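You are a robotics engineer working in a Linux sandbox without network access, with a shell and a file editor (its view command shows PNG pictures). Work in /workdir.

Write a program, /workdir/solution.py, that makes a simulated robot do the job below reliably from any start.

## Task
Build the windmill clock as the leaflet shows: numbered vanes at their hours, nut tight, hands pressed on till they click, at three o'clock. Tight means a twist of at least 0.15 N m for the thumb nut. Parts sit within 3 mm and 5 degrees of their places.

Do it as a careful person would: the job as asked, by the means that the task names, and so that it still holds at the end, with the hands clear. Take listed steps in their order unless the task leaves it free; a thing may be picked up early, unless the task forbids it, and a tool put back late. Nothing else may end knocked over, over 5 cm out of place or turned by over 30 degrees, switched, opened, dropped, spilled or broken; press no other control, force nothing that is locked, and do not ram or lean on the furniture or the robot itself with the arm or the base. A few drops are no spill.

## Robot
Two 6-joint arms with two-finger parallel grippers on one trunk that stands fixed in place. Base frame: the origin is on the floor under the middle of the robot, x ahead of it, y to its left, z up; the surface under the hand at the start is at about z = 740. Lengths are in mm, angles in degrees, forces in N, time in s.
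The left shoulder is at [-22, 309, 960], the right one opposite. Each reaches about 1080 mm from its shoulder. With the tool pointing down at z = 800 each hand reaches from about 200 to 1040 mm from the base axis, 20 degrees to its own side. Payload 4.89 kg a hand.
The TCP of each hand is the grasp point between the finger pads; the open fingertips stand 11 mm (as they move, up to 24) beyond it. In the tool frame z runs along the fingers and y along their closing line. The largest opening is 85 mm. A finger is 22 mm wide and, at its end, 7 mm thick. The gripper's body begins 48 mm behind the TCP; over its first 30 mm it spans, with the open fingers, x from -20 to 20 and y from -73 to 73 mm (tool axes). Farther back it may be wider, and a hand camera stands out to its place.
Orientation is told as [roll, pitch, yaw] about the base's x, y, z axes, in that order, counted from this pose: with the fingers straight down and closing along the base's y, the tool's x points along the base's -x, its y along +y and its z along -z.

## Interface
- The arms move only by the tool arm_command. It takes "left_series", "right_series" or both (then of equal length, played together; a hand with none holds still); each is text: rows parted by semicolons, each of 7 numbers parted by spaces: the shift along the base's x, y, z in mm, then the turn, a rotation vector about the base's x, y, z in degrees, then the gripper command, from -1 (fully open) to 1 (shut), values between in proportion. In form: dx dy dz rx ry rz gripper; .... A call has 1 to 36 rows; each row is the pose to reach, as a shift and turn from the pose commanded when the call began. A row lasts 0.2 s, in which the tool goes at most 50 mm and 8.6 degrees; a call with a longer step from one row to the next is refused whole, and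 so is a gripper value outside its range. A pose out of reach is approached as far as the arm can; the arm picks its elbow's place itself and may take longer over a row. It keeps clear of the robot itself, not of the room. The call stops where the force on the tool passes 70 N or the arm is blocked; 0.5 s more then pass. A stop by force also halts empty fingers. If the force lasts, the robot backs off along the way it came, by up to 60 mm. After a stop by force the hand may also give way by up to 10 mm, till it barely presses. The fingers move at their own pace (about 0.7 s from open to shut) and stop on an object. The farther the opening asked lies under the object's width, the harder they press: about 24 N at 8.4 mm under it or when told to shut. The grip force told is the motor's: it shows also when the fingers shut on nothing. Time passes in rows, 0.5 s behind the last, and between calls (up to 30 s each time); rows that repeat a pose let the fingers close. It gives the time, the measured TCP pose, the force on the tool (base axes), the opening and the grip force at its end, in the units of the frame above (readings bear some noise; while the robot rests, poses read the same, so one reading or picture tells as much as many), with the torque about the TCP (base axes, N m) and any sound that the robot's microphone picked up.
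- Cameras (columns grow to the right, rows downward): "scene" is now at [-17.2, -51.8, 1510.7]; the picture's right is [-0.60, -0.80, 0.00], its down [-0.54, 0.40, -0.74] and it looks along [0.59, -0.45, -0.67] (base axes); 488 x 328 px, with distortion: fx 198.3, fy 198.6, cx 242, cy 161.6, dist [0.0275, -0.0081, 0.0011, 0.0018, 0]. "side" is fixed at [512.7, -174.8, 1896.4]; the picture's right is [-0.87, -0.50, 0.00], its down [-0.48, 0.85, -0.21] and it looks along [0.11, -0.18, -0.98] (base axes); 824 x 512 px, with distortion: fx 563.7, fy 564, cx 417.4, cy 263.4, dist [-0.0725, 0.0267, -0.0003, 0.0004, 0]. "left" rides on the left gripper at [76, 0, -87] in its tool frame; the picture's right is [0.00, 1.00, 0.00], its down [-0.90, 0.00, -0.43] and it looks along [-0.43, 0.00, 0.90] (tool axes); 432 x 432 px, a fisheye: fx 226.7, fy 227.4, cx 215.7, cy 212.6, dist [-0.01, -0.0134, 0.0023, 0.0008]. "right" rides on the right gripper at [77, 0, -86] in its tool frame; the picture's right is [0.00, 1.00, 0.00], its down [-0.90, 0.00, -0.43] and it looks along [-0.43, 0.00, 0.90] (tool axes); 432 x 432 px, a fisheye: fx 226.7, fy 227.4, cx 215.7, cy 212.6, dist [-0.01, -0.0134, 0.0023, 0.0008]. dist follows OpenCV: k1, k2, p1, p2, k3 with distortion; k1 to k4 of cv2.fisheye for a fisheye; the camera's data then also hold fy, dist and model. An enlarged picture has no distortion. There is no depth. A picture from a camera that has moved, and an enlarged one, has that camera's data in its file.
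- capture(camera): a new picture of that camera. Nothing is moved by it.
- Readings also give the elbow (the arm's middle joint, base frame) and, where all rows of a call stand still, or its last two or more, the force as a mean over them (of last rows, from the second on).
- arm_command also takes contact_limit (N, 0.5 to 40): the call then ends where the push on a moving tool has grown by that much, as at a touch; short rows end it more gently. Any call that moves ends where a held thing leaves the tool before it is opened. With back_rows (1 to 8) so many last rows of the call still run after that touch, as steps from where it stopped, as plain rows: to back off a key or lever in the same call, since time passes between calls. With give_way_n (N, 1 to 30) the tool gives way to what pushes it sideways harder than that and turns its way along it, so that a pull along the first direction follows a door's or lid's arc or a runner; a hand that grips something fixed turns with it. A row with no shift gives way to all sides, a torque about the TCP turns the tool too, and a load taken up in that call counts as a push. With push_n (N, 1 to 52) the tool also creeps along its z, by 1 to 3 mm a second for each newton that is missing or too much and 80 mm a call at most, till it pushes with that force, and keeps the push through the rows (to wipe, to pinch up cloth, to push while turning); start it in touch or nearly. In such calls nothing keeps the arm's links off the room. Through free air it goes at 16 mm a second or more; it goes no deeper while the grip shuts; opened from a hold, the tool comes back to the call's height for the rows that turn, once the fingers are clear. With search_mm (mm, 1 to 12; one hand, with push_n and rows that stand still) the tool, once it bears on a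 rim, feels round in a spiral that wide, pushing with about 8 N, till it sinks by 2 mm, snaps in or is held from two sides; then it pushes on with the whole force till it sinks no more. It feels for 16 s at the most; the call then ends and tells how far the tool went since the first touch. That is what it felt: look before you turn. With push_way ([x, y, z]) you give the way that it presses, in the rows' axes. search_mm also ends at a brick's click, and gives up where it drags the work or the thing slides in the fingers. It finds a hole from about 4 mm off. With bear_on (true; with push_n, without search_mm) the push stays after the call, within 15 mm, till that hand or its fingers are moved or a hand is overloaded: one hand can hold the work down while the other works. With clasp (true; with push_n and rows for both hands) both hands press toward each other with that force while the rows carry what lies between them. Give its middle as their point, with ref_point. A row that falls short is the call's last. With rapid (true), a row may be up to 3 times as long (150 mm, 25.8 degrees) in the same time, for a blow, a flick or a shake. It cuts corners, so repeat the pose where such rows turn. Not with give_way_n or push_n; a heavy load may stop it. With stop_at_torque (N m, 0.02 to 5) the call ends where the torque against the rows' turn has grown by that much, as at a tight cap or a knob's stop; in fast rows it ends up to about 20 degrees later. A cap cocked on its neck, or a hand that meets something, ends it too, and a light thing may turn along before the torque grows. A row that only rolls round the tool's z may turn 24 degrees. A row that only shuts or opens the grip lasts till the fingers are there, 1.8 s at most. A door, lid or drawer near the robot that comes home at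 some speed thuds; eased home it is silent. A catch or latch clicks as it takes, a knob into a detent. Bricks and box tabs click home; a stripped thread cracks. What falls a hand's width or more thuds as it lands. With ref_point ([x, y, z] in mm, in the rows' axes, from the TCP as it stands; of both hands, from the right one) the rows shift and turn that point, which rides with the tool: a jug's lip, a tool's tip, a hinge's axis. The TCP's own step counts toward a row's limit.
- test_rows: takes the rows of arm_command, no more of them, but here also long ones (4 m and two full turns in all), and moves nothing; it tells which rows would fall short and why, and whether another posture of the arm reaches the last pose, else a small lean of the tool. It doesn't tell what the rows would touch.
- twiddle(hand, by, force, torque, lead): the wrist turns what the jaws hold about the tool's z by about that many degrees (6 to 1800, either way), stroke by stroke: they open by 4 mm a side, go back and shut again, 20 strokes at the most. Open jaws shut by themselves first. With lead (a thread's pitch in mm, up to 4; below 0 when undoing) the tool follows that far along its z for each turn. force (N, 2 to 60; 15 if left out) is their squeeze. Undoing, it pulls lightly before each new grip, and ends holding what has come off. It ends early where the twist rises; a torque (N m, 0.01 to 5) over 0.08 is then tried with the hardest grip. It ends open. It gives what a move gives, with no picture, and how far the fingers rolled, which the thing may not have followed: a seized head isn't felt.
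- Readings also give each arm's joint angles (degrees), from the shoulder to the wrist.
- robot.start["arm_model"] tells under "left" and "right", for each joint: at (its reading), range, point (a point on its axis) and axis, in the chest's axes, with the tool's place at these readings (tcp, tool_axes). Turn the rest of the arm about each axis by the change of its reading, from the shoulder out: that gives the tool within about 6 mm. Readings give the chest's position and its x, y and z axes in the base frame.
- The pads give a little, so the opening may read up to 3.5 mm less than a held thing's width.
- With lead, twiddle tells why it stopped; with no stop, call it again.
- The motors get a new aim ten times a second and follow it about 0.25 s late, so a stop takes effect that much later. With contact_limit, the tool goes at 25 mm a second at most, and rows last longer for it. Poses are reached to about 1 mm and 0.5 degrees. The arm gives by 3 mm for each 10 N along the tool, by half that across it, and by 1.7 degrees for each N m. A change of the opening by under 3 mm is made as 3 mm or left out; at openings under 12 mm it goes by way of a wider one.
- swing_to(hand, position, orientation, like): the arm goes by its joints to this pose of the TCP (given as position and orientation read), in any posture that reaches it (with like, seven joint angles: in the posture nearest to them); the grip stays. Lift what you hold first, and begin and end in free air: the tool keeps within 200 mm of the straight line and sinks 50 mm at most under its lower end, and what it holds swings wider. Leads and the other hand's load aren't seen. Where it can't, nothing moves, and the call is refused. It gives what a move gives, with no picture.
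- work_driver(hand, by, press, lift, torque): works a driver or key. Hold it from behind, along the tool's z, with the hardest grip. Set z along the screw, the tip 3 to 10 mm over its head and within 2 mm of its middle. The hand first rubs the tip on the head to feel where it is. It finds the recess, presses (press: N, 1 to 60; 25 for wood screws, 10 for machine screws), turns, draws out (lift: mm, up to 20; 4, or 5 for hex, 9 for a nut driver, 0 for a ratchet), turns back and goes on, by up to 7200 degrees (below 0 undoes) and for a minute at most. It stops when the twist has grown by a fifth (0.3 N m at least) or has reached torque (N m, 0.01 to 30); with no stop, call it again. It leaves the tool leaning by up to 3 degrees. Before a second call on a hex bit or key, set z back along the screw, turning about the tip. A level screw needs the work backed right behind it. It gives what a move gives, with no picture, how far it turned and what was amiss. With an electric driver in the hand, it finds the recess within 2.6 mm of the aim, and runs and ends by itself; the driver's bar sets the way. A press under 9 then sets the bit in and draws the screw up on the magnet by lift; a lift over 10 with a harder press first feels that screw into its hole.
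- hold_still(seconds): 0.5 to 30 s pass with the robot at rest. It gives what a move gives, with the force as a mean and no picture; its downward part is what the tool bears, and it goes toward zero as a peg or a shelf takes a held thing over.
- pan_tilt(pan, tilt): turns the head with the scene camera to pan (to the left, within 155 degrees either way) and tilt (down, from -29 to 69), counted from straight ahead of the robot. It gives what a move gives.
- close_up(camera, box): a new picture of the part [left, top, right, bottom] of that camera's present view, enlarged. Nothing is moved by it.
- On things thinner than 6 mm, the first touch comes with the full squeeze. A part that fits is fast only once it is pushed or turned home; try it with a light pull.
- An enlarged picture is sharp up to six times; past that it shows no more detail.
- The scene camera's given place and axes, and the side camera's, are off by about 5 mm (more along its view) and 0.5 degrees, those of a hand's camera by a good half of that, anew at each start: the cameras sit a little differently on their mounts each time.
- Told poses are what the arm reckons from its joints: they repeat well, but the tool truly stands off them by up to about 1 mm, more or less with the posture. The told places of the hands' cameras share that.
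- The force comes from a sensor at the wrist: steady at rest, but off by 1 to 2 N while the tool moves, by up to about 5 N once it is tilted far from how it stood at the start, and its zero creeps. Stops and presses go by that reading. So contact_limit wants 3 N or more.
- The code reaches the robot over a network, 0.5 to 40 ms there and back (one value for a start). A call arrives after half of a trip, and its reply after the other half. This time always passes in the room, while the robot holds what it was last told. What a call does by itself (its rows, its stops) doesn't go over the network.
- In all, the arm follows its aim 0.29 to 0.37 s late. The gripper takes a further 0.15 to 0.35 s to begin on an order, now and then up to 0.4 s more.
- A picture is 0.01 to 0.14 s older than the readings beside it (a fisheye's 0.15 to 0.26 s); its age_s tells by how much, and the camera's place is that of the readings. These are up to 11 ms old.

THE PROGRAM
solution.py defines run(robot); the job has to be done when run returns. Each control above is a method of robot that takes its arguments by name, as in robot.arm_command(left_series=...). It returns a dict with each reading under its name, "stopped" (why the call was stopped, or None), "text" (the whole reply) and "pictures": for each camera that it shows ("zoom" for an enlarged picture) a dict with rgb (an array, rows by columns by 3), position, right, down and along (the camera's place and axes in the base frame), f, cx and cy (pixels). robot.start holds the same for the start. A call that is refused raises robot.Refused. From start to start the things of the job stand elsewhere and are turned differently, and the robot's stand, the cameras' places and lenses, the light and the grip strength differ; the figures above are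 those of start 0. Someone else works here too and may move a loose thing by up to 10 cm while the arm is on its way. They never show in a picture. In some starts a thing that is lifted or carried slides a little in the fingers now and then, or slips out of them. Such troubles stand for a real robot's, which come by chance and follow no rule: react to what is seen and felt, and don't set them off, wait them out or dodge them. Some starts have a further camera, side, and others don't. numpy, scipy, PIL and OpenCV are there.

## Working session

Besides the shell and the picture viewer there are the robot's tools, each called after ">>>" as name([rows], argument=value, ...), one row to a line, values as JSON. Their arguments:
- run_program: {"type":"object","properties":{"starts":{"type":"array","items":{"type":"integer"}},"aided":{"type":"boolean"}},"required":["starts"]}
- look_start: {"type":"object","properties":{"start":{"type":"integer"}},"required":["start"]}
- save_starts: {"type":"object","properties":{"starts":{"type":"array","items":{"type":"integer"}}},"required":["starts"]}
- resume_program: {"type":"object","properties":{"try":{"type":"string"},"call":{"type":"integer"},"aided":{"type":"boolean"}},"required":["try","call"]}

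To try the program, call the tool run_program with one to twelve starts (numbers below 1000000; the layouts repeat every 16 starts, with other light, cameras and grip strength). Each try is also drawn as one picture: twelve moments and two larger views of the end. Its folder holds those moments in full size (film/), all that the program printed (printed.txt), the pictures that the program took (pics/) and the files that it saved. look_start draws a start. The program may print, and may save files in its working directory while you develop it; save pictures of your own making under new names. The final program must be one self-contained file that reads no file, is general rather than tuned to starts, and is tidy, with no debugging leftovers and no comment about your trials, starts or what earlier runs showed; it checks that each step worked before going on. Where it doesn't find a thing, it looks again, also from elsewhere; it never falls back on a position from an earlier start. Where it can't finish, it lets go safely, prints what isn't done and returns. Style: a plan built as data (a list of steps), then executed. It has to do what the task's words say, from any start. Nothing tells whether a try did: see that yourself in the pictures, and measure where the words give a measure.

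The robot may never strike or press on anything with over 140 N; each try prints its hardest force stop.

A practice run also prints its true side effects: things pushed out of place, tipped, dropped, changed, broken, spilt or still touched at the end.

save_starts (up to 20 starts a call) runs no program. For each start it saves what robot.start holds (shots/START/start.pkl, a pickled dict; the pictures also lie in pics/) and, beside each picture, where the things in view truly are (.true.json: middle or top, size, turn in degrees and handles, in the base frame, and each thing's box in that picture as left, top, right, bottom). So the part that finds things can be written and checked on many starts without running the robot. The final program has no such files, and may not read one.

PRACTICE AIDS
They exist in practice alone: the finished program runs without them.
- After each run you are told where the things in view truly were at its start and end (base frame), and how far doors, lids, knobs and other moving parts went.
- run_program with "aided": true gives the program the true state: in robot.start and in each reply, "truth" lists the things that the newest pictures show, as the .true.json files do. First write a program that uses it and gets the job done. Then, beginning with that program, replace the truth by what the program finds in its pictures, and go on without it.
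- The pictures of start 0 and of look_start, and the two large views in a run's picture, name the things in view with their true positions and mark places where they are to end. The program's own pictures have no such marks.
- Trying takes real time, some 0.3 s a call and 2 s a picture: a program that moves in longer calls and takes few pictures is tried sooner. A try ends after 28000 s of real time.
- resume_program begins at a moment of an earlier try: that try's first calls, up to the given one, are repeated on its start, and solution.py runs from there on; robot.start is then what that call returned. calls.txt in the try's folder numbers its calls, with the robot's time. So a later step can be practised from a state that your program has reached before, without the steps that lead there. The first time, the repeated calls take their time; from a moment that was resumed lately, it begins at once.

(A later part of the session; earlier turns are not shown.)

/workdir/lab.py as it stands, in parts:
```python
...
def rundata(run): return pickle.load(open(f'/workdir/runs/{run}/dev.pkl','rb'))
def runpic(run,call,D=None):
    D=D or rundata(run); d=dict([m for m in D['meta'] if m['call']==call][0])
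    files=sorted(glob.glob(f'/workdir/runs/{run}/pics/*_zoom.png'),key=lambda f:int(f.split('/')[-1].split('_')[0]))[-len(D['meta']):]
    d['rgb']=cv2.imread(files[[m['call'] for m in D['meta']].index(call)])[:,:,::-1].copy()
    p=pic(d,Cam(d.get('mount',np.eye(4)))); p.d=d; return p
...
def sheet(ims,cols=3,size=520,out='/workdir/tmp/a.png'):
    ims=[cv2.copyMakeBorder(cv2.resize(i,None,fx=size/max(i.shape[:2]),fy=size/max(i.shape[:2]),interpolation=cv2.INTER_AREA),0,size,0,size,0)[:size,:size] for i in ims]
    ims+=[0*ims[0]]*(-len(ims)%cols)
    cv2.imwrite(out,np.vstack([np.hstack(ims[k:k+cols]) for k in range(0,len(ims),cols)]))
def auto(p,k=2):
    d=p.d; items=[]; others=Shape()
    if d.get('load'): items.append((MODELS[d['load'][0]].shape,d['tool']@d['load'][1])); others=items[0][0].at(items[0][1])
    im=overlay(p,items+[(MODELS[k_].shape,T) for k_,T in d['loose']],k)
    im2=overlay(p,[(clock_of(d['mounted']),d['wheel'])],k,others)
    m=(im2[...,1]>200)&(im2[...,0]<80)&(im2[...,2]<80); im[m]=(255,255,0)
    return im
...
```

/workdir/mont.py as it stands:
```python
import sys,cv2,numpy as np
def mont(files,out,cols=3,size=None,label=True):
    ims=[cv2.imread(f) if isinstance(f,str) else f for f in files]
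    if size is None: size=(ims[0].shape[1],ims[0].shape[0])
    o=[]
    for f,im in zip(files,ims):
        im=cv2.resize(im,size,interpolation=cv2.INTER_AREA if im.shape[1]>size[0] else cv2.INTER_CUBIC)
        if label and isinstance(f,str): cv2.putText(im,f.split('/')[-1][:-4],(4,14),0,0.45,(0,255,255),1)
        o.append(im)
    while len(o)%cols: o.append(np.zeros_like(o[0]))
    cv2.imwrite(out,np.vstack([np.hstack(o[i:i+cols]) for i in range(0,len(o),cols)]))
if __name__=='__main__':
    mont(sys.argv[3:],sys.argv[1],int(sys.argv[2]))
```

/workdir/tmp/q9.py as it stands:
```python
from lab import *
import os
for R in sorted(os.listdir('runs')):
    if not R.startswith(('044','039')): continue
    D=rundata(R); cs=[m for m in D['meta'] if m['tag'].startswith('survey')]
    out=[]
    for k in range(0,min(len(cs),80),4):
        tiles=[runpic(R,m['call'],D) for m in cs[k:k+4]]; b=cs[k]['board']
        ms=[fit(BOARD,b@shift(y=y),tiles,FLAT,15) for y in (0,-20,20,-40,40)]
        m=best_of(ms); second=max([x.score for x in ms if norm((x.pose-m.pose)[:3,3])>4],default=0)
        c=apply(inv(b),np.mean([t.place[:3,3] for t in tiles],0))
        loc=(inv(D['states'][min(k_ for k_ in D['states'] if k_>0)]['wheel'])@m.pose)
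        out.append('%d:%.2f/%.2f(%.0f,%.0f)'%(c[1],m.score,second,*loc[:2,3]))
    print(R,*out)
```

```bash
cd /workdir && time python3 < tmp/q9.py; grep -n "measure_load" -A3 runs/044_start128/log.txt | sed -n '/#503/,+12p' | head -30; grep -n "#503" -B12 -A8 runs/044_start128/log.txt | cut -c1-220
```

```text
039_start103 -330:0.79/0.69(1,1) 330:0.85/0.62(0,-0)
039_start104 -330:0.82/0.62(1,-0) 341:0.86/0.66(-1,-0)
039_start106 -328:0.78/0.60(3,-1) 258:0.78/0.63(-2,-1)
039_start107 -328:0.84/0.67(-1,-0) 327:0.79/0.65(-1,-1) -191:0.81/0.66(-1,0) 184:0.84/0.73(-1,-3) 347:0.91/0.68(-1,-2)
039_start108 -327:0.85/0.67(-1,1) 332:0.81/0.59(0,1)
039_start109 -344:0.84/0.64(0,-1) 335:0.83/0.72(-2,-0)
039_start112 -330:0.82/0.64(1,0) 257:0.81/0.65(-1,-1) 278:0.80/0.67(-1,-1) 278:0.90/0.63(-0,-3) -329:0.80/0.62(1,-2) 258:0.86/0.64(-0,-3) 0:0.80/0.80(1,-4) -368:0.83/0.51(1,-3) 226:0.65/0.45(-1,-3) -221:0.84/0.84(1,-45) 77:0.85/0.85(-0,33) -330:0.76/0.57(1,-2) 257:0.88/0.65(-0,-3) 0:0.86/0.86(0,-5) -367:0.82/0.50(1,-3) 226:0.71/0.50(-1,-3) -221:0.80/0.79(0,-45) -177:0.82/0.68(1,-2) -330:0.82/0.64(1,-2) 258:0.89/0.67(-0,-2)
039_start117 -342:0.83/0.62(-1,-0) 331:0.91/0.67(0,-0)
039_start17 -328:0.82/0.65(-0,-1) 329:0.76/0.63(0,-1) 358:0.78/0.62(0,-1) -146:0.75/0.63(-2,-1) -213:0.76/0.56(-1,-1)
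039_start30 -338:0.87/0.67(-0,-2) 338:0.80/0.69(1,0) -235:0.81/0.67(-0,-2) -205:0.84/0.65(-0,-2) 222:0.80/0.63(1,1)
044_start128 -330:0.87/0.69(0,1) 257:0.82/0.65(0,0) -216:0.86/0.69(0,1) 276:0.90/0.72(1,0) 276:0.89/0.71(1,0)
044_start130 -328:0.85/0.66(0,2) 329:0.85/0.61(1,0) -277:0.85/0.67(0,2)
044_start131 -328:0.80/0.62(1,0) 293:0.78/0.60(1,-0) -37:0.72/0.70(0,-2) -155:0.73/0.62(0,1) -328:0.73/0.53(1,-0) 293:0.86/0.56(1,-0) 40:0.76/0.75(-0,1) -509:0.76/0.33(1,-3) 370:0.84/0.46(1,0) -249:0.58/0.58(0,-18) -97:0.72/0.69(1,1) -328:0.77/0.56(1,-0) 293:0.87/0.57(1,0) 40:0.77/0.76(-0,1) -508:0.77/0.34(1,-3) 369:0.86/0.47(1,0) -250:0.60/0.60(0,-37) 110:0.76/0.74(-0,-1) -328:0.79/0.59(1,-0)
044_start132 -327:0.79/0.64(0,-1) 330:0.81/0.62(0,-1)
044_start134 -326:0.83/0.60(-1,0) 298:0.84/0.62(0,-1) -343:0.87/0.64(-1,-1)
044_start137 -341:0.75/0.56(3,-2) 296:0.80/0.62(0,-1) -240:0.79/0.67(3,-2)
044_start139 -327:0.85/0.66(-2,1) 325:0.74/0.61(-1,-1) -228:0.83/0.66(-1,2) -349:0.87/0.61(-2,1)
044_start143 -327:0.86/0.67(0,-2) 293:0.79/0.60(1,0) 172:0.81/0.71(0,-0) -336:0.89/0.67(-0,-2)
588:#503 pic right measure_load<measure_both
589:     fit measure_load 264 0.25 [651.1 -460.9 831.5 | yaw -47.1 lean 0.4] (-1.2 0.1 0.0 -0.0 0.0 -1.4)
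590-PRINT press hand (minute hand at 12): the minute hand is not seen in the fingers
591-  == free_spot [488.5 -551.1 749.1 | yaw 135.0 lean 0.0] cpu 0.3
592-#504 t865/1919 arm_ r carry<set_down  (517.0 -535.9 812.3) (-0.1 -0.6 -11.7) w 17.9 F (0.2 0.1 0.5) Mz 0.0  
--
614:#524 pic right measure_load<measure_both
615:     fit measure_load 264 0.75 [651.8 -460.4 831.1 | yaw -45.4 lean 0.6] (-1.2 0.7 0.0 -0.0 -0.0 0.1)
616-     fit track_wheel 5247 0.74 [652.1 -460.7 749.1 | yaw -46.5 lean 0.0] (-0.6 0.2 0.0 -0.0 0.0 0.0)
617-#525 t899/1966 arm_ r settle<press_hand {'contact_limit': 9} (653.5 -461.9 843.7) (-0.3 -1.1 135.6) w 17.9 F (-3.4 1.9 7.1) Mz 0.01  
618-  == settle 0.9 cpu 0.0
619:#527 pic right measure_load<measure_both
620:     fit measure_load 264 0.78 [652.3 -460.7 817.9 | yaw -45.4 lean 0.6] (0.0 -0.1 0.0 -0.0 -0.0 0.0)
576-#492 t841/1889 arm_ r push_home<press_hub  (652.2 -461.3 840.9) (0.1 -0.4 -136.0) w 8.7 F (-4.2 0.9 17.6) Mz 0.01 snap 
577-#493 t842/1892 arm_ r push_home<press_hub  (652.2 -461.3 841.0) (0.0 -0.4 -136.0) w 8.5 F (-0.2 0.1 1.8) Mz 0.01  
578-#494 t843/1893 arm_ r press_hub<press_hand  (652.1 -461.2 884.6) (0.0 -0.4 -136.0) w 8.5 F (0.2 0.1 0.5) Mz 0.03  
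579-STEP 19 press hand (minute hand at 12) call 494
580-  == choose (('minute hand', 12), '[401.0 -791.6 749.9 | yaw -177.8 lean 0.0]', 'right', '[0.0 -0.0 25.5 | yaw -0.0 lean 0.0]', 0.0, 18, 34, np.True_) cpu 0.0
581-#495 t848/1897 arm_ r approach<take  (401.0 -792.1 820.4) (0.1 -0.4 3.4) w 34.5 F (0.4 -0.2 1.6) Mz 0.04  
582-#497 pic right examine<approach
583-  == examine ('minute hand', '[400.8 -791.8 749.0 | yaw -177.2 lean 0.0]', np.float64(0.88), '(-0.2 -0.2 -0.9 0.0 -0.0 0.6)') cpu 0.0
584-#498 t850/1900 arm_ r take<bring  (401.1 -791.8 798.4) (0.1 -0.4 3.9) w 34.5 F (0.3 -0.6 1.3) Mz 0.02  
585-#499 t852/1901 arm_ r take<bring {'contact_limit': 7} (401.2 -792.3 774.5) (0.1 -0.4 3.9) w 34.5 F (-0.1 -0.4 1.1) Mz 0.03  
586-#500 t853/1904 arm_ r set_opening<take  (401.2 -792.3 774.5) (0.1 -0.4 3.9) w 17.9 F (-0.2 -0.3 1.3) Mz 0.02  
587-#501 t858/1910 arm_ r carry<bring  (652.5 -460.4 857.0) (-0.2 -0.7 135.5) w 17.9 F (-0.3 -0.7 0.7) Mz 0.02  
588:#503 pic right measure_load<measure_both
589-     fit measure_load 264 0.25 [651.1 -460.9 831.5 | yaw -47.1 lean 0.4] (-1.2 0.1 0.0 -0.0 0.0 -1.4)
590-PRINT press hand (minute hand at 12): the minute hand is not seen in the fingers
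591-  == free_spot [488.5 -551.1 749.1 | yaw 135.0 lean 0.0] cpu 0.3
592-#504 t865/1919 arm_ r carry<set_down  (517.0 -535.9 812.3) (-0.1 -0.6 -11.7) w 17.9 F (0.2 0.1 0.5) Mz 0.0  
593-#505 t866/1922 arm_ r carry<set_down  (489.1 -551.8 792.1) (0.1 -0.7 -42.7) w 17.9 F (-0.5 -0.2 1.0) Mz 0.02  
594-#506 t869/1927 arm_ r set_down<free_hand {'contact_limit': 4} (488.7 -551.9 774.3) (0.1 -0.7 -42.7) w 17.9 F (0.3 -0.3 1.5) Mz 0.02  STOP stopped in row 9 (right hand): the force on the tool changed by as much as was
595-#507 t870/1929 arm_ r set_opening<let_go  (488.6 -551.9 774.3) (0.1 -0.7 -42.7) w 26.9 F (-0.2 -0.1 1.0) Mz 0.01  
596-#508 t872/1931 arm_ r let_go<set_down  (488.2 -551.2 819.5) (0.1 -0.7 -42.7) w 26.9 F (0.2 -0.1 0.2) Mz -0.01  
real	0m14.328s
user	0m14.162s
sys	0m0.235s
```

```bash
cd /workdir && cat > tmp/v1.py <<'EOF'
from lab import *
R='044_start128'; D=rundata(R)
ims=[]
for c in (503,524):
    p=runpic(R,c,D); ims+= [p.rgb[:,:,::-1].copy(), auto(p)]
sheet(ims,2,700)
EOF
python3 < tmp/v1.py
```

```text
(no output)
```

View /workdir/tmp/a.png

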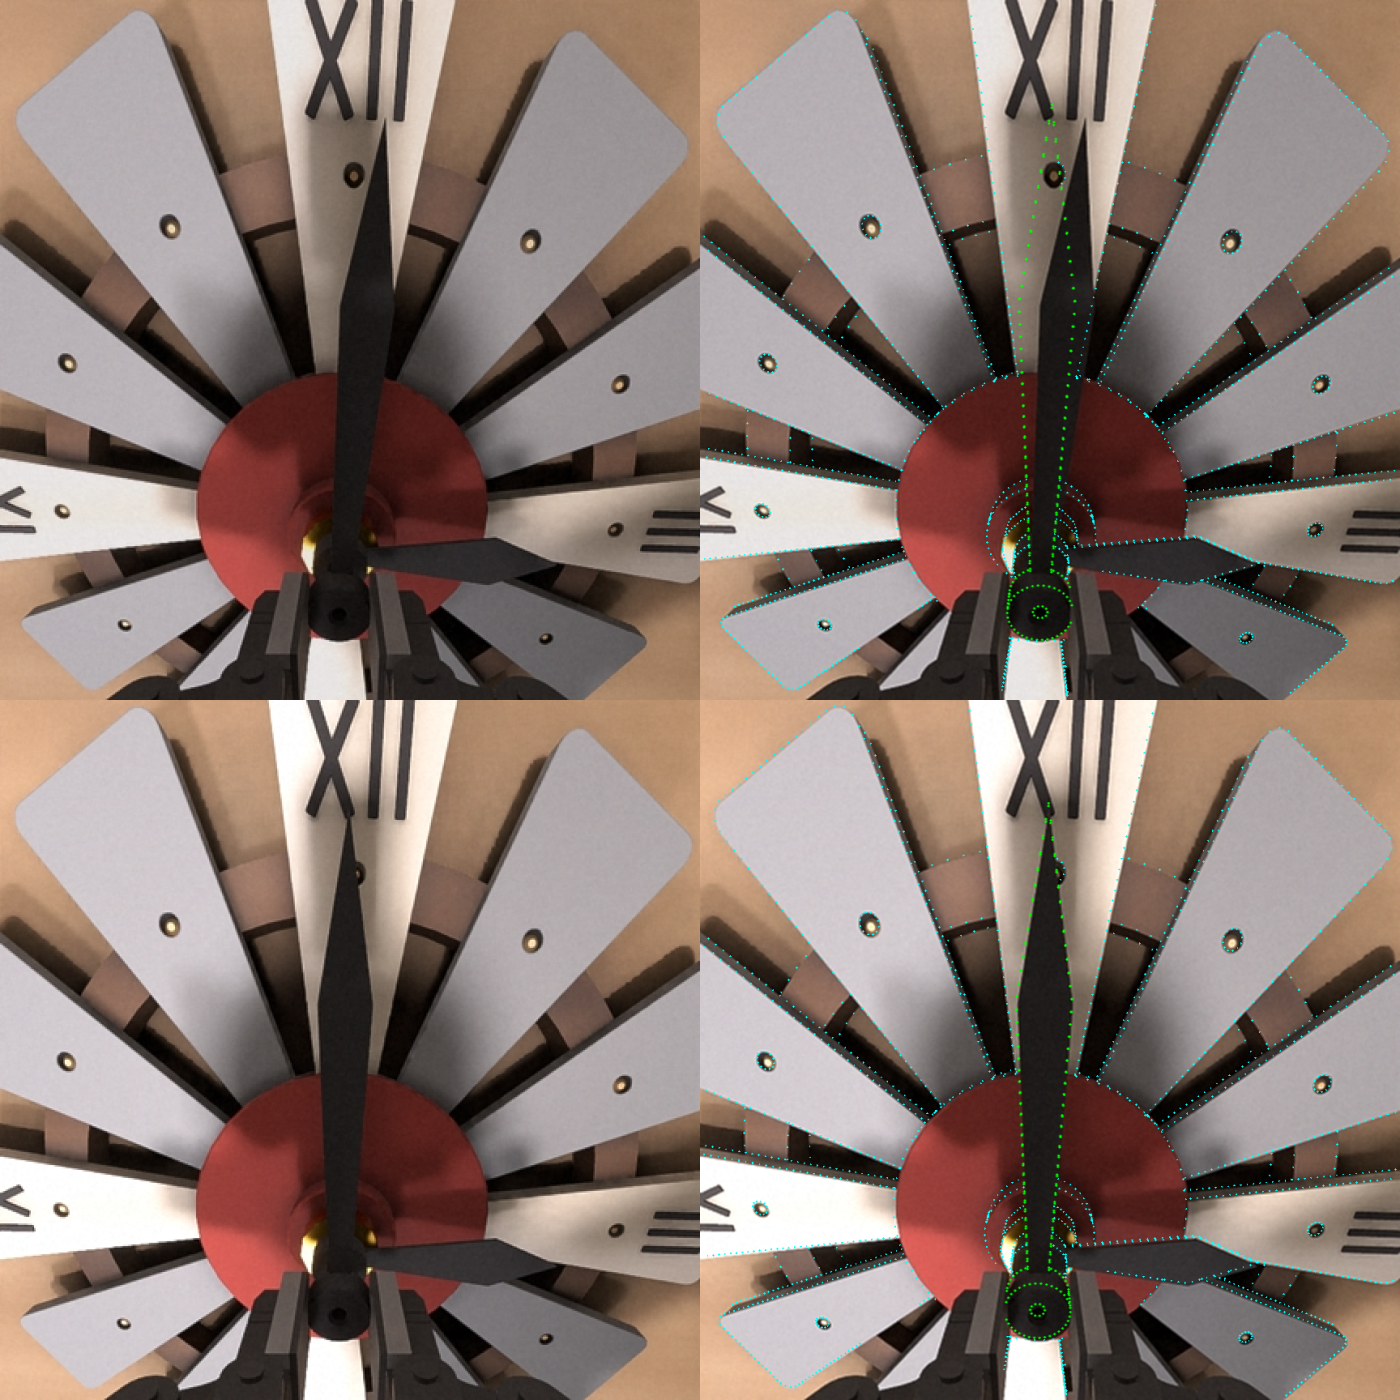

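```bash
cd /workdir && cp -r src tmp/src_bak6 && grep -n "wring\|nip_up\|run_down" runs/044_start128/log.txt | cut -c1-200 | head -70
```

```text
413:#341 t552/916 arm_ r wring<tighten_nut  (651.1 -462.0 820.7) (-0.2 0.2 138.1) w 38.4 F (-0.1 -0.2 0.7) Mz 0.0  
414:#342 t553/919 arm_ r set_opening<wring  (651.3 -461.8 820.8) (-0.2 0.2 138.1) w 26.9 F (0.2 0.4 0.7) Mz 0.02  
415:#343 t554/924 arm_ r wring<tighten_nut  (651.3 -461.8 820.7) (-0.2 0.3 138.1) w 26.9 F (-2.8 1.0 12.0) Mz 0.02  
416:#344 t559/940 arm_ r run_down<wring {'stop_at_torque': 0.15} (651.1 -461.5 820.1) (-0.3 -0.2 -7.9) w 26.9 F (-2.4 1.2 11.6) Mz 0.04  
417:#345 t563/960 arm_ r run_down<wring {'stop_at_torque': 0.15} (651.6 -461.7 819.5) (-0.1 0.0 -154.0) w 26.9 F (-2.5 0.6 9.0) Mz 0.04  
418:#346 t564/965 arm_ r run_down<wring {'stop_at_torque': 0.15} (651.6 -461.7 819.4) (0.0 0.0 -161.9) w 26.9 F (-2.6 1.1 9.6) Mz 0.05  
419:#347 t566/968 arm_ r wring<tighten_nut  (651.6 -461.7 819.5) (-0.1 0.0 -161.9) w 26.9 F (-0.1 -0.2 0.8) Mz 0.04  
420:#348 t567/970 arm_ r set_opening<wring  (651.6 -461.7 819.5) (-0.1 0.0 -161.9) w 37.5 F (-0.1 -0.2 0.6) Mz 0.02  
421:#349 t571/973 arm_ r wring<tighten_nut  (651.8 -461.9 819.8) (-0.1 0.0 -15.8) w 37.5 F (-0.5 -0.2 0.2) Mz 0.01  
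422:#350 t576/978 arm_ r wring<tighten_nut  (651.9 -461.7 820.4) (-0.1 0.1 130.4) w 37.5 F (-0.3 0.2 0.3) Mz 0.02  
423:#351 t577/978 arm_ r wring<tighten_nut  (651.9 -461.7 820.4) (0.0 0.1 138.0) w 37.5 F (-0.4 -0.5 -0.1) Mz 0.01  
424:#352 t578/982 arm_ r set_opening<wring  (651.9 -461.8 820.5) (0.0 0.1 138.0) w 26.9 F (-0.4 -0.3 0.1) Mz 0.02  
425:#353 t580/988 arm_ r wring<tighten_nut  (651.9 -461.7 820.5) (0.0 0.1 138.0) w 26.9 F (-2.7 0.1 9.2) Mz 0.03  
426:#354 t584/1007 arm_ r run_down<wring {'stop_at_torque': 0.15} (651.1 -461.5 819.9) (-0.3 -0.1 -8.1) w 26.9 F (-2.1 0.7 9.5) Mz 0.06  
427:#355 t589/1025 arm_ r run_down<wring {'stop_at_torque': 0.15} (651.7 -461.6 819.1) (-0.1 0.3 -153.9) w 26.9 F (-0.1 1.5 8.7) Mz 0.03  
428:#356 t590/1029 arm_ r run_down<wring {'stop_at_torque': 0.15} (651.7 -461.6 819.1) (0.0 0.3 -161.9) w 26.9 F (-2.5 -0.4 8.8) Mz 0.01  
429:#357 t591/1034 arm_ r wring<tighten_nut  (651.7 -461.6 819.1) (0.0 0.3 -161.9) w 26.9 F (-0.1 -0.6 0.1) Mz 0.01  
430:#358 t592/1036 arm_ r set_opening<wring  (651.7 -461.6 819.1) (0.0 0.3 -161.9) w 37.5 F (-0.3 -0.2 -0.1) Mz -0.01  
431:#359 t597/1039 arm_ r wring<tighten_nut  (651.3 -461.8 820.0) (-0.3 -0.1 -15.7) w 37.5 F (-0.1 0.0 -0.1) Mz 0.02  
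432:#360 t601/1043 arm_ r wring<tighten_nut  (651.4 -461.7 820.2) (-0.2 0.0 130.3) w 37.5 F (0.0 0.1 -0.1) Mz 0.0  
433:#361 t602/1044 arm_ r wring<tighten_nut  (651.4 -461.8 820.2) (-0.2 0.0 138.0) w 37.5 F (-0.2 -0.2 0.0) Mz 0.03  
434:#362 t604/1047 arm_ r set_opening<wring  (651.5 -461.7 820.3) (-0.2 0.0 138.0) w 26.9 F (-0.3 -0.2 0.2) Mz 0.02  
435:#363 t605/1051 arm_ r wring<tighten_nut  (651.5 -461.7 820.1) (-0.2 0.1 138.1) w 26.9 F (-2.2 0.0 8.6) Mz 0.05  
436:#364 t610/1073 arm_ r run_down<wring {'stop_at_torque': 0.15} (651.6 -461.6 819.4) (-0.4 0.0 -7.9) w 26.9 F (-2.4 0.9 9.6) Mz 0.02  
437:#365 t614/1094 arm_ r run_down<wring {'stop_at_torque': 0.15} (651.8 -461.7 818.6) (-0.1 0.0 -154.2) w 26.9 F (-2.6 0.1 9.3) Mz 0.03  
438:#366 t615/1098 arm_ r run_down<wring {'stop_at_torque': 0.15} (651.8 -461.7 818.6) (-0.1 0.0 -161.8) w 26.9 F (-2.8 0.2 9.4) Mz 0.02  
439:#367 t617/1105 arm_ r wring<tighten_nut  (651.7 -461.7 818.6) (-0.1 -0.1 -161.8) w 26.9 F (0.2 -0.6 0.6) Mz 0.02  
440:#368 t620/1107 arm_ r set_opening<wring  (651.5 -461.7 820.0) (-0.1 -0.1 -161.8) w 37.5 F (-0.2 -0.2 -0.9) Mz 0.02  
441:#369 t624/1110 arm_ r wring<tighten_nut  (651.4 -461.7 820.1) (-0.5 0.0 -15.7) w 37.5 F (0.5 -0.2 0.1) Mz 0.02  
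442:#370 t629/1113 arm_ r wring<tighten_nut  (651.0 -461.4 820.2) (-0.4 0.1 130.4) w 37.5 F (-0.1 -0.3 0.0) Mz 0.02  
443:#371 t630/1114 arm_ r wring<tighten_nut  (651.0 -461.4 820.2) (-0.4 0.1 137.9) w 37.5 F (-0.2 -0.6 0.0) Mz -0.01  
444:#372 t631/1119 arm_ r set_opening<wring  (651.0 -461.4 820.2) (-0.3 0.1 137.9) w 26.9 F (-0.3 -0.5 0.0) Mz 0.01  
445:#373 t632/1124 arm_ r wring<tighten_nut  (651.0 -461.4 820.2) (-0.4 0.2 138.0) w 26.9 F (-2.6 0.1 9.0) Mz 0.01  
446:#374 t637/1146 arm_ r run_down<wring {'stop_at_torque': 0.15} (652.0 -462.0 818.6) (-0.3 -0.2 -7.8) w 26.9 F (-2.0 1.0 6.6) Mz 0.04  
447:#375 t640/1185 arm_ r run_down<wring {'stop_at_torque': 0.15} (651.7 -462.4 818.2) (0.1 0.0 -104.9) w 26.9 F (0.4 -0.1 0.6) Mz -0.05  STOP stopped in row 14 (right hand): the torque grew by the am
448:#376 t642/1195 arm_ r wring<tighten_nut  (651.7 -462.2 820.0) (0.0 0.0 -104.5) w 26.9 F (-0.1 -0.2 -6.3) Mz -0.01  
449:#377 t644/1203 arm_ r set_opening<wring  (651.7 -462.3 820.3) (0.1 0.0 -104.5) w 37.5 F (-0.3 -0.3 -2.3) Mz 0.01  
450:#378 t648/1207 arm_ r wring<tighten_nut  (651.7 -461.7 821.2) (0.2 -0.1 39.6) w 37.5 F (-0.1 -0.3 -0.2) Mz 0.01  
451:#379 t652/1209 arm_ r wring<tighten_nut  (651.4 -460.9 820.4) (0.0 0.0 138.3) w 37.5 F (-0.2 -0.6 0.0) Mz 0.02  
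452:#380 t653/1212 arm_ r set_opening<wring  (651.3 -461.0 820.5) (0.0 0.0 138.3) w 26.9 F (-0.5 -0.8 0.2) Mz 0.02  
453:#381 t654/1216 arm_ r wring<tighten_nut  (651.3 -461.0 820.5) (0.0 0.1 138.4) w 26.9 F (-3.2 -0.1 11.4) Mz 0.03  
454:#382 t655/1220 arm_ r nip_up<wring  (651.3 -461.0 820.4) (-0.1 0.2 135.3) w 26.9 F (-2.9 -0.4 11.9) Mz 0.02  
455:#383 t656/1224 arm_ r nip_up<wring  (651.3 -460.9 820.4) (-0.1 0.3 132.2) w 26.9 F (-2.4 0.0 11.6) Mz 0.03  
456:#384 t657/1228 arm_ r nip_up<wring  (651.4 -460.9 820.3) (-0.1 0.1 129.2) w 26.9 F (-2.2 -0.2 8.9) Mz 0.03  
457:#385 t658/1231 arm_ r nip_up<wring  (651.5 -460.9 820.3) (-0.1 0.2 126.5) w 26.9 F (-2.4 0.2 9.5) Mz 0.03  
458:#386 t660/1237 arm_ r nip_up<wring  (651.5 -460.9 820.3) (-0.1 0.2 123.5) w 26.9 F (-2.4 -0.5 9.2) Mz 0.04  
459:#387 t661/1242 arm_ r nip_up<wring  (651.5 -460.9 820.2) (-0.2 0.2 120.5) w 26.9 F (-1.5 -0.1 9.2) Mz 0.03  
460:#388 t662/1247 arm_ r nip_up<wring  (651.6 -460.8 820.2) (-0.2 0.2 117.3) w 26.9 F (-1.9 0.0 9.5) Mz 0.03  
461:#389 t663/1253 arm_ r nip_up<wring  (651.7 -460.8 820.2) (-0.1 0.1 114.3) w 26.9 F (-2.4 -0.1 9.3) Mz 0.03  
462:#390 t664/1258 arm_ r nip_up<wring  (651.7 -460.8 820.2) (-0.2 0.1 111.4) w 26.9 F (-2.7 0.2 9.3) Mz 0.03  
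463:#391 t665/1262 arm_ r nip_up<wring  (651.7 -460.8 820.2) (-0.2 0.2 108.3) w 26.9 F (-2.6 -0.1 9.5) Mz 0.02  
464:#392 t666/1267 arm_ r nip_up<wring  (651.8 -460.8 820.1) (-0.2 0.2 105.2) w 26.9 F (-2.0 -0.3 9.4) Mz 0.03  
465:#393 t667/1272 arm_ r nip_up<wring  (651.9 -460.8 820.1) (-0.1 0.0 102.5) w 26.9 F (-2.6 -0.3 9.2) Mz 0.03  
466:#394 t668/1277 arm_ r nip_up<wring  (651.9 -460.8 820.1) (-0.1 0.0 99.4) w 26.9 F (-2.5 -0.2 9.5) Mz 0.03  
467:#395 t670/1283 arm_ r nip_up<wring  (651.9 -460.7 820.0) (-0.3 0.2 96.3) w 26.9 F (0.5 -1.8 9.0) Mz 0.03  
468:#396 t671/1287 arm_ r nip_up<wring  (651.9 -460.7 819.9) (-0.2 0.1 93.2) w 26.9 F (0.1 -1.6 8.7) Mz 0.02  
469:#397 t672/1291 arm_ r nip_up<wring  (652.1 -460.9 819.9) (-0.2 0.0 90.2) w 26.9 F (-0.3 -1.7 8.8) Mz 0.04  
470:  == nip_up 0.010000000000000002 cpu 0.1
471:#398 t673/1295 arm_ r wring<tighten_nut  (651.9 -460.8 819.9) (-0.2 0.0 90.2) w 26.9 F (1.7 -2.3 0.5) Mz 0.04  
472:#399 t674/1296 arm_ r set_opening<wring  (651.9 -460.8 819.9) (-0.2 0.0 90.2) w 37.5 F (0.2 -0.7 0.3) Mz 0.02  
473:#400 t677/1298 arm_ r wring<tighten_nut  (652.1 -460.8 820.1) (-0.1 0.0 138.3) w 37.5 F (-0.4 -0.2 0.4) Mz 0.02  
474:#401 t678/1301 arm_ r set_opening<wring  (652.0 -461.0 820.2) (0.0 0.0 138.3) w 26.9 F (-0.7 -0.7 0.4) Mz 0.02  
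475:#402 t679/1304 arm_ r wring<tighten_nut  (652.0 -461.0 820.1) (-0.1 0.1 138.2) w 26.9 F (-2.7 0.2 9.3) Mz 0.01  
476:#403 t684/1320 arm_ r run_down<wring {'stop_at_torque': 0.15} (652.4 -461.0 819.1) (-0.1 -0.4 -7.7) w 26.9 F (0.3 -1.8 8.8) Mz 0.04  
477:#404 t688/1345 arm_ r run_down<wring {'stop_at_torque': 0.15} (651.9 -461.1 818.2) (0.3 0.1 -154.0) w 26.9 F (0.7 -1.9 7.0) Mz 0.03  
478:#405 t690/1354 arm_ r run_down<wring {'stop_at_torque': 0.15} (651.9 -461.0 818.2) (0.1 0.1 -161.6) w 26.5 F (0.5 -1.7 7.0) Mz 0.02  
479:#406 t692/1371 arm_ r wring<tighten_nut  (651.9 -461.1 818.2) (0.1 0.0 -161.6) w 26.5 F (-0.1 -0.2 0.4) Mz 0.01  
480:#407 t694/1377 arm_ r set_opening<wring  (651.1 -460.4 819.3) (0.1 0.0 -161.6) w 38.4 F (-0.1 -0.1 -1.2) Mz -0.02  
481:#408 t698/1381 arm_ r wring<tighten_nut  (651.4 -460.7 819.8) (0.2 -0.2 -15.6) w 38.4 F (0.0 0.0 0.1) Mz 0.02  
482:#409 t703/1385 arm_ r wring<tighten_nut  (651.8 -460.9 820.1) (0.0 0.0 130.6) w 38.4 F (-0.1 0.1 0.1) Mz 0.0  
```

```bash
cd /workdir && grep -n "wring\|nip_up\|run_down" runs/044_start128/log.txt | cut -c1-200 | sed -n '71,140p'; for r in runs/044_*; do echo $r $(grep "== nip_up" $r/log.txt | awk '{printf "%.2f ", $3}') $(grep -c "torque grew" $r/log.txt); done
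```

```text
483:#410 t704/1386 arm_ r wring<tighten_nut  (651.6 -460.6 820.2) (0.0 0.0 138.2) w 38.4 F (-0.3 -0.4 0.2) Mz -0.01  
484:#411 t705/1389 arm_ r set_opening<wring  (651.4 -460.8 820.3) (0.1 0.0 138.2) w 26.5 F (-0.6 -0.6 0.3) Mz -0.01  
485:#412 t706/1395 arm_ r wring<tighten_nut  (651.4 -460.8 820.3) (0.0 0.1 138.2) w 26.5 F (-3.0 -0.2 9.2) Mz -0.03  
486:#413 t711/1424 arm_ r run_down<wring {'stop_at_torque': 0.15} (653.1 -462.4 818.8) (-0.2 -0.4 -7.7) w 26.0 F (3.1 -4.0 5.6) Mz 0.05  
487:#414 t716/1488 arm_ r run_down<wring {'stop_at_torque': 0.15} (650.6 -459.9 818.2) (0.1 0.1 -153.7) w 26.0 F (-3.2 1.3 7.1) Mz 0.09  
488:#415 t717/1502 arm_ r run_down<wring {'stop_at_torque': 0.15} (650.6 -459.7 818.2) (0.1 0.1 -161.7) w 26.0 F (-4.0 1.1 7.8) Mz 0.07  
489:#416 t719/1515 arm_ r wring<tighten_nut  (651.1 -460.1 818.2) (0.0 0.1 -161.8) w 26.0 F (-0.9 1.0 0.1) Mz 0.03  
490:#417 t720/1521 arm_ r set_opening<wring  (651.2 -460.2 819.3) (0.0 0.1 -161.8) w 38.4 F (-0.4 -0.2 -1.1) Mz 0.01  
491:#418 t725/1526 arm_ r wring<tighten_nut  (651.7 -460.5 819.5) (0.2 -0.1 -15.6) w 38.4 F (-0.2 -0.3 0.2) Mz 0.01  
492:#419 t729/1530 arm_ r wring<tighten_nut  (651.6 -460.6 820.0) (0.0 0.0 130.7) w 38.4 F (0.1 -0.5 0.0) Mz 0.01  
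493:#420 t730/1531 arm_ r wring<tighten_nut  (651.6 -460.6 820.1) (0.0 0.0 138.3) w 38.4 F (-0.3 -0.8 0.1) Mz 0.01  
494:#421 t732/1537 arm_ r set_opening<wring  (651.8 -460.3 820.3) (-0.1 0.0 138.4) w 26.0 F (0.3 0.1 0.4) Mz 0.01  
495:#422 t733/1543 arm_ r wring<tighten_nut  (651.8 -460.4 820.2) (-0.1 0.0 138.4) w 26.0 F (-0.1 2.2 9.5) Mz 0.0  
496:#423 t738/1571 arm_ r run_down<wring {'stop_at_torque': 0.15} (652.2 -460.7 819.0) (-0.1 -0.4 -7.8) w 26.0 F (2.7 0.8 8.8) Mz 0.04  
497:#424 t742/1599 arm_ r run_down<wring {'stop_at_torque': 0.15} (651.8 -460.8 818.5) (0.2 -0.1 -154.0) w 26.0 F (-1.3 1.1 9.5) Mz 0.04  
498:#425 t743/1605 arm_ r run_down<wring {'stop_at_torque': 0.15} (651.8 -460.7 818.5) (0.2 -0.1 -161.7) w 26.0 F (-1.5 1.1 9.8) Mz 0.03  
499:#426 t745/1615 arm_ r wring<tighten_nut  (651.7 -460.8 818.5) (0.2 -0.1 -161.7) w 26.0 F (-0.1 -0.5 0.2) Mz 0.02  
500:#427 t747/1620 arm_ r set_opening<wring  (651.7 -461.0 819.5) (0.2 -0.1 -161.7) w 38.4 F (-0.2 -0.3 -1.2) Mz 0.0  
501:#428 t752/1625 arm_ r wring<tighten_nut  (651.7 -461.0 819.6) (0.1 -0.1 -15.7) w 38.4 F (-0.7 -0.2 -0.1) Mz 0.02  
502:#429 t756/1629 arm_ r wring<tighten_nut  (651.6 -460.8 820.0) (0.1 -0.1 130.6) w 38.4 F (0.2 0.0 0.1) Mz 0.01  
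503:#430 t758/1630 arm_ r wring<tighten_nut  (651.7 -460.8 820.0) (0.1 -0.1 138.1) w 38.4 F (-0.2 -0.2 -0.2) Mz 0.02  
504:#431 t759/1634 arm_ r set_opening<wring  (651.6 -460.6 820.2) (0.1 -0.1 138.1) w 26.0 F (0.1 -0.1 0.3) Mz 0.01  
505:#432 t761/1641 arm_ r wring<tighten_nut  (651.6 -460.6 820.2) (0.1 0.0 138.1) w 26.0 F (-2.2 0.2 9.5) Mz 0.02  
506:#433 t764/1656 arm_ r run_down<wring {'stop_at_torque': 0.15} (652.0 -460.9 819.3) (-0.2 0.0 50.9) w 26.0 F (-0.2 -0.8 1.3) Mz -0.13  STOP stopped in row 13 (right hand): the torque grew by the am
507:#434 t765/1659 arm_ r wring<tighten_nut  (651.9 -461.0 821.3) (-0.2 -0.1 51.9) w 26.0 F (0.2 -0.3 -5.7) Mz 0.01  
508:#435 t766/1662 arm_ r set_opening<wring  (651.9 -461.1 821.6) (-0.2 -0.1 51.9) w 38.4 F (-0.2 -0.3 -1.5) Mz 0.01  
509:#436 t770/1665 arm_ r wring<tighten_nut  (651.8 -460.8 820.8) (-0.1 0.0 139.0) w 38.4 F (0.3 -0.2 0.3) Mz 0.03  
510:#437 t771/1668 arm_ r set_opening<wring  (651.8 -460.8 820.9) (-0.1 0.0 139.0) w 26.5 F (0.0 -0.1 0.4) Mz 0.03  
511:#438 t772/1673 arm_ r wring<tighten_nut  (651.8 -460.8 820.8) (-0.1 0.1 139.1) w 26.5 F (-2.6 0.3 11.9) Mz 0.1  
512:#439 t774/1678 arm_ r nip_up<wring  (651.9 -460.9 820.7) (-0.1 -0.3 136.5) w 26.5 F (-3.2 0.0 12.1) Mz 0.2  
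513:#440 t775/1682 arm_ r nip_up<wring  (652.0 -460.9 820.5) (-0.1 -0.2 133.4) w 26.5 F (-3.2 0.1 11.9) Mz 0.22  
514:#441 t776/1686 arm_ r nip_up<wring  (652.0 -460.9 820.4) (0.0 -0.1 130.6) w 26.5 F (-2.6 0.1 9.8) Mz 0.26  
515:#442 t777/1690 arm_ r nip_up<wring  (652.1 -460.9 820.3) (0.0 0.0 127.5) w 26.5 F (-2.2 0.1 9.8) Mz 0.28  
516:#443 t778/1694 arm_ r nip_up<wring  (652.1 -460.9 819.8) (-0.1 0.2 124.4) w 26.9 F (0.4 -1.7 8.4) Mz 0.23  
517:#444 t779/1698 arm_ r nip_up<wring  (652.2 -461.0 819.4) (-0.1 0.0 121.6) w 26.9 F (-0.2 -1.1 8.0) Mz 0.2  
518:#445 t780/1702 arm_ r nip_up<wring  (652.3 -461.1 819.0) (0.0 0.0 118.2) w 26.9 F (-1.5 -0.3 6.8) Mz 0.15  
519:#446 t781/1706 arm_ r nip_up<wring  (652.2 -460.6 818.6) (-0.2 0.2 115.3) w 26.9 F (0.8 -0.9 6.0) Mz 0.16  
520:#447 t782/1710 arm_ r nip_up<wring  (652.4 -460.8 818.3) (0.0 -0.3 112.4) w 26.9 F (-1.3 -0.7 6.5) Mz 0.13  
521:#448 t784/1719 arm_ r nip_up<wring  (652.2 -460.6 818.2) (-0.1 -0.1 109.4) w 26.9 F (1.4 -1.2 4.7) Mz 0.12  
522:#449 t785/1728 arm_ r nip_up<wring  (652.3 -460.8 818.2) (-0.1 0.0 106.4) w 26.5 F (-0.4 -0.9 5.3) Mz 0.05  
523:#450 t786/1739 arm_ r nip_up<wring  (652.3 -460.7 818.2) (-0.1 0.1 103.5) w 26.5 F (1.4 -1.4 5.2) Mz 0.11  
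524:#451 t787/1749 arm_ r nip_up<wring  (652.3 -460.4 818.2) (-0.1 -0.1 100.5) w 26.0 F (-0.9 0.5 5.5) Mz 0.24  
525:#452 t788/1759 arm_ r nip_up<wring  (652.3 -460.8 818.2) (-0.1 0.0 97.7) w 26.5 F (2.1 0.9 4.8) Mz 0.3  
526:#453 t789/1768 arm_ r nip_up<wring  (652.1 -460.9 818.2) (-0.1 0.1 94.5) w 26.5 F (1.9 -1.9 4.8) Mz 0.34  
527:#454 t790/1776 arm_ r nip_up<wring  (652.1 -460.5 818.2) (-0.1 -0.1 91.7) w 26.9 F (-0.3 0.8 5.4) Mz 0.27  
528:  == nip_up 0.19999999999999998 cpu 0.1
529:#455 t792/1788 arm_ r wring<tighten_nut  (652.0 -460.7 820.2) (0.0 -0.1 91.2) w 26.9 F (0.0 0.2 -0.1) Mz -0.01  
530:#456 t794/1792 arm_ r set_opening<wring  (652.0 -460.7 820.3) (0.0 -0.1 91.2) w 37.5 F (-0.1 -0.3 -0.6) Mz 0.03  
runs/044_start128 0.01 0.20 2
runs/044_start130 0.23 1
runs/044_start131 0.27 1
runs/044_start132 0.26 1
runs/044_start134 0.04 0.27 2
runs/044_start137 0.26 1
runs/044_start139 0.28 1
runs/044_start143 0.26 1
```

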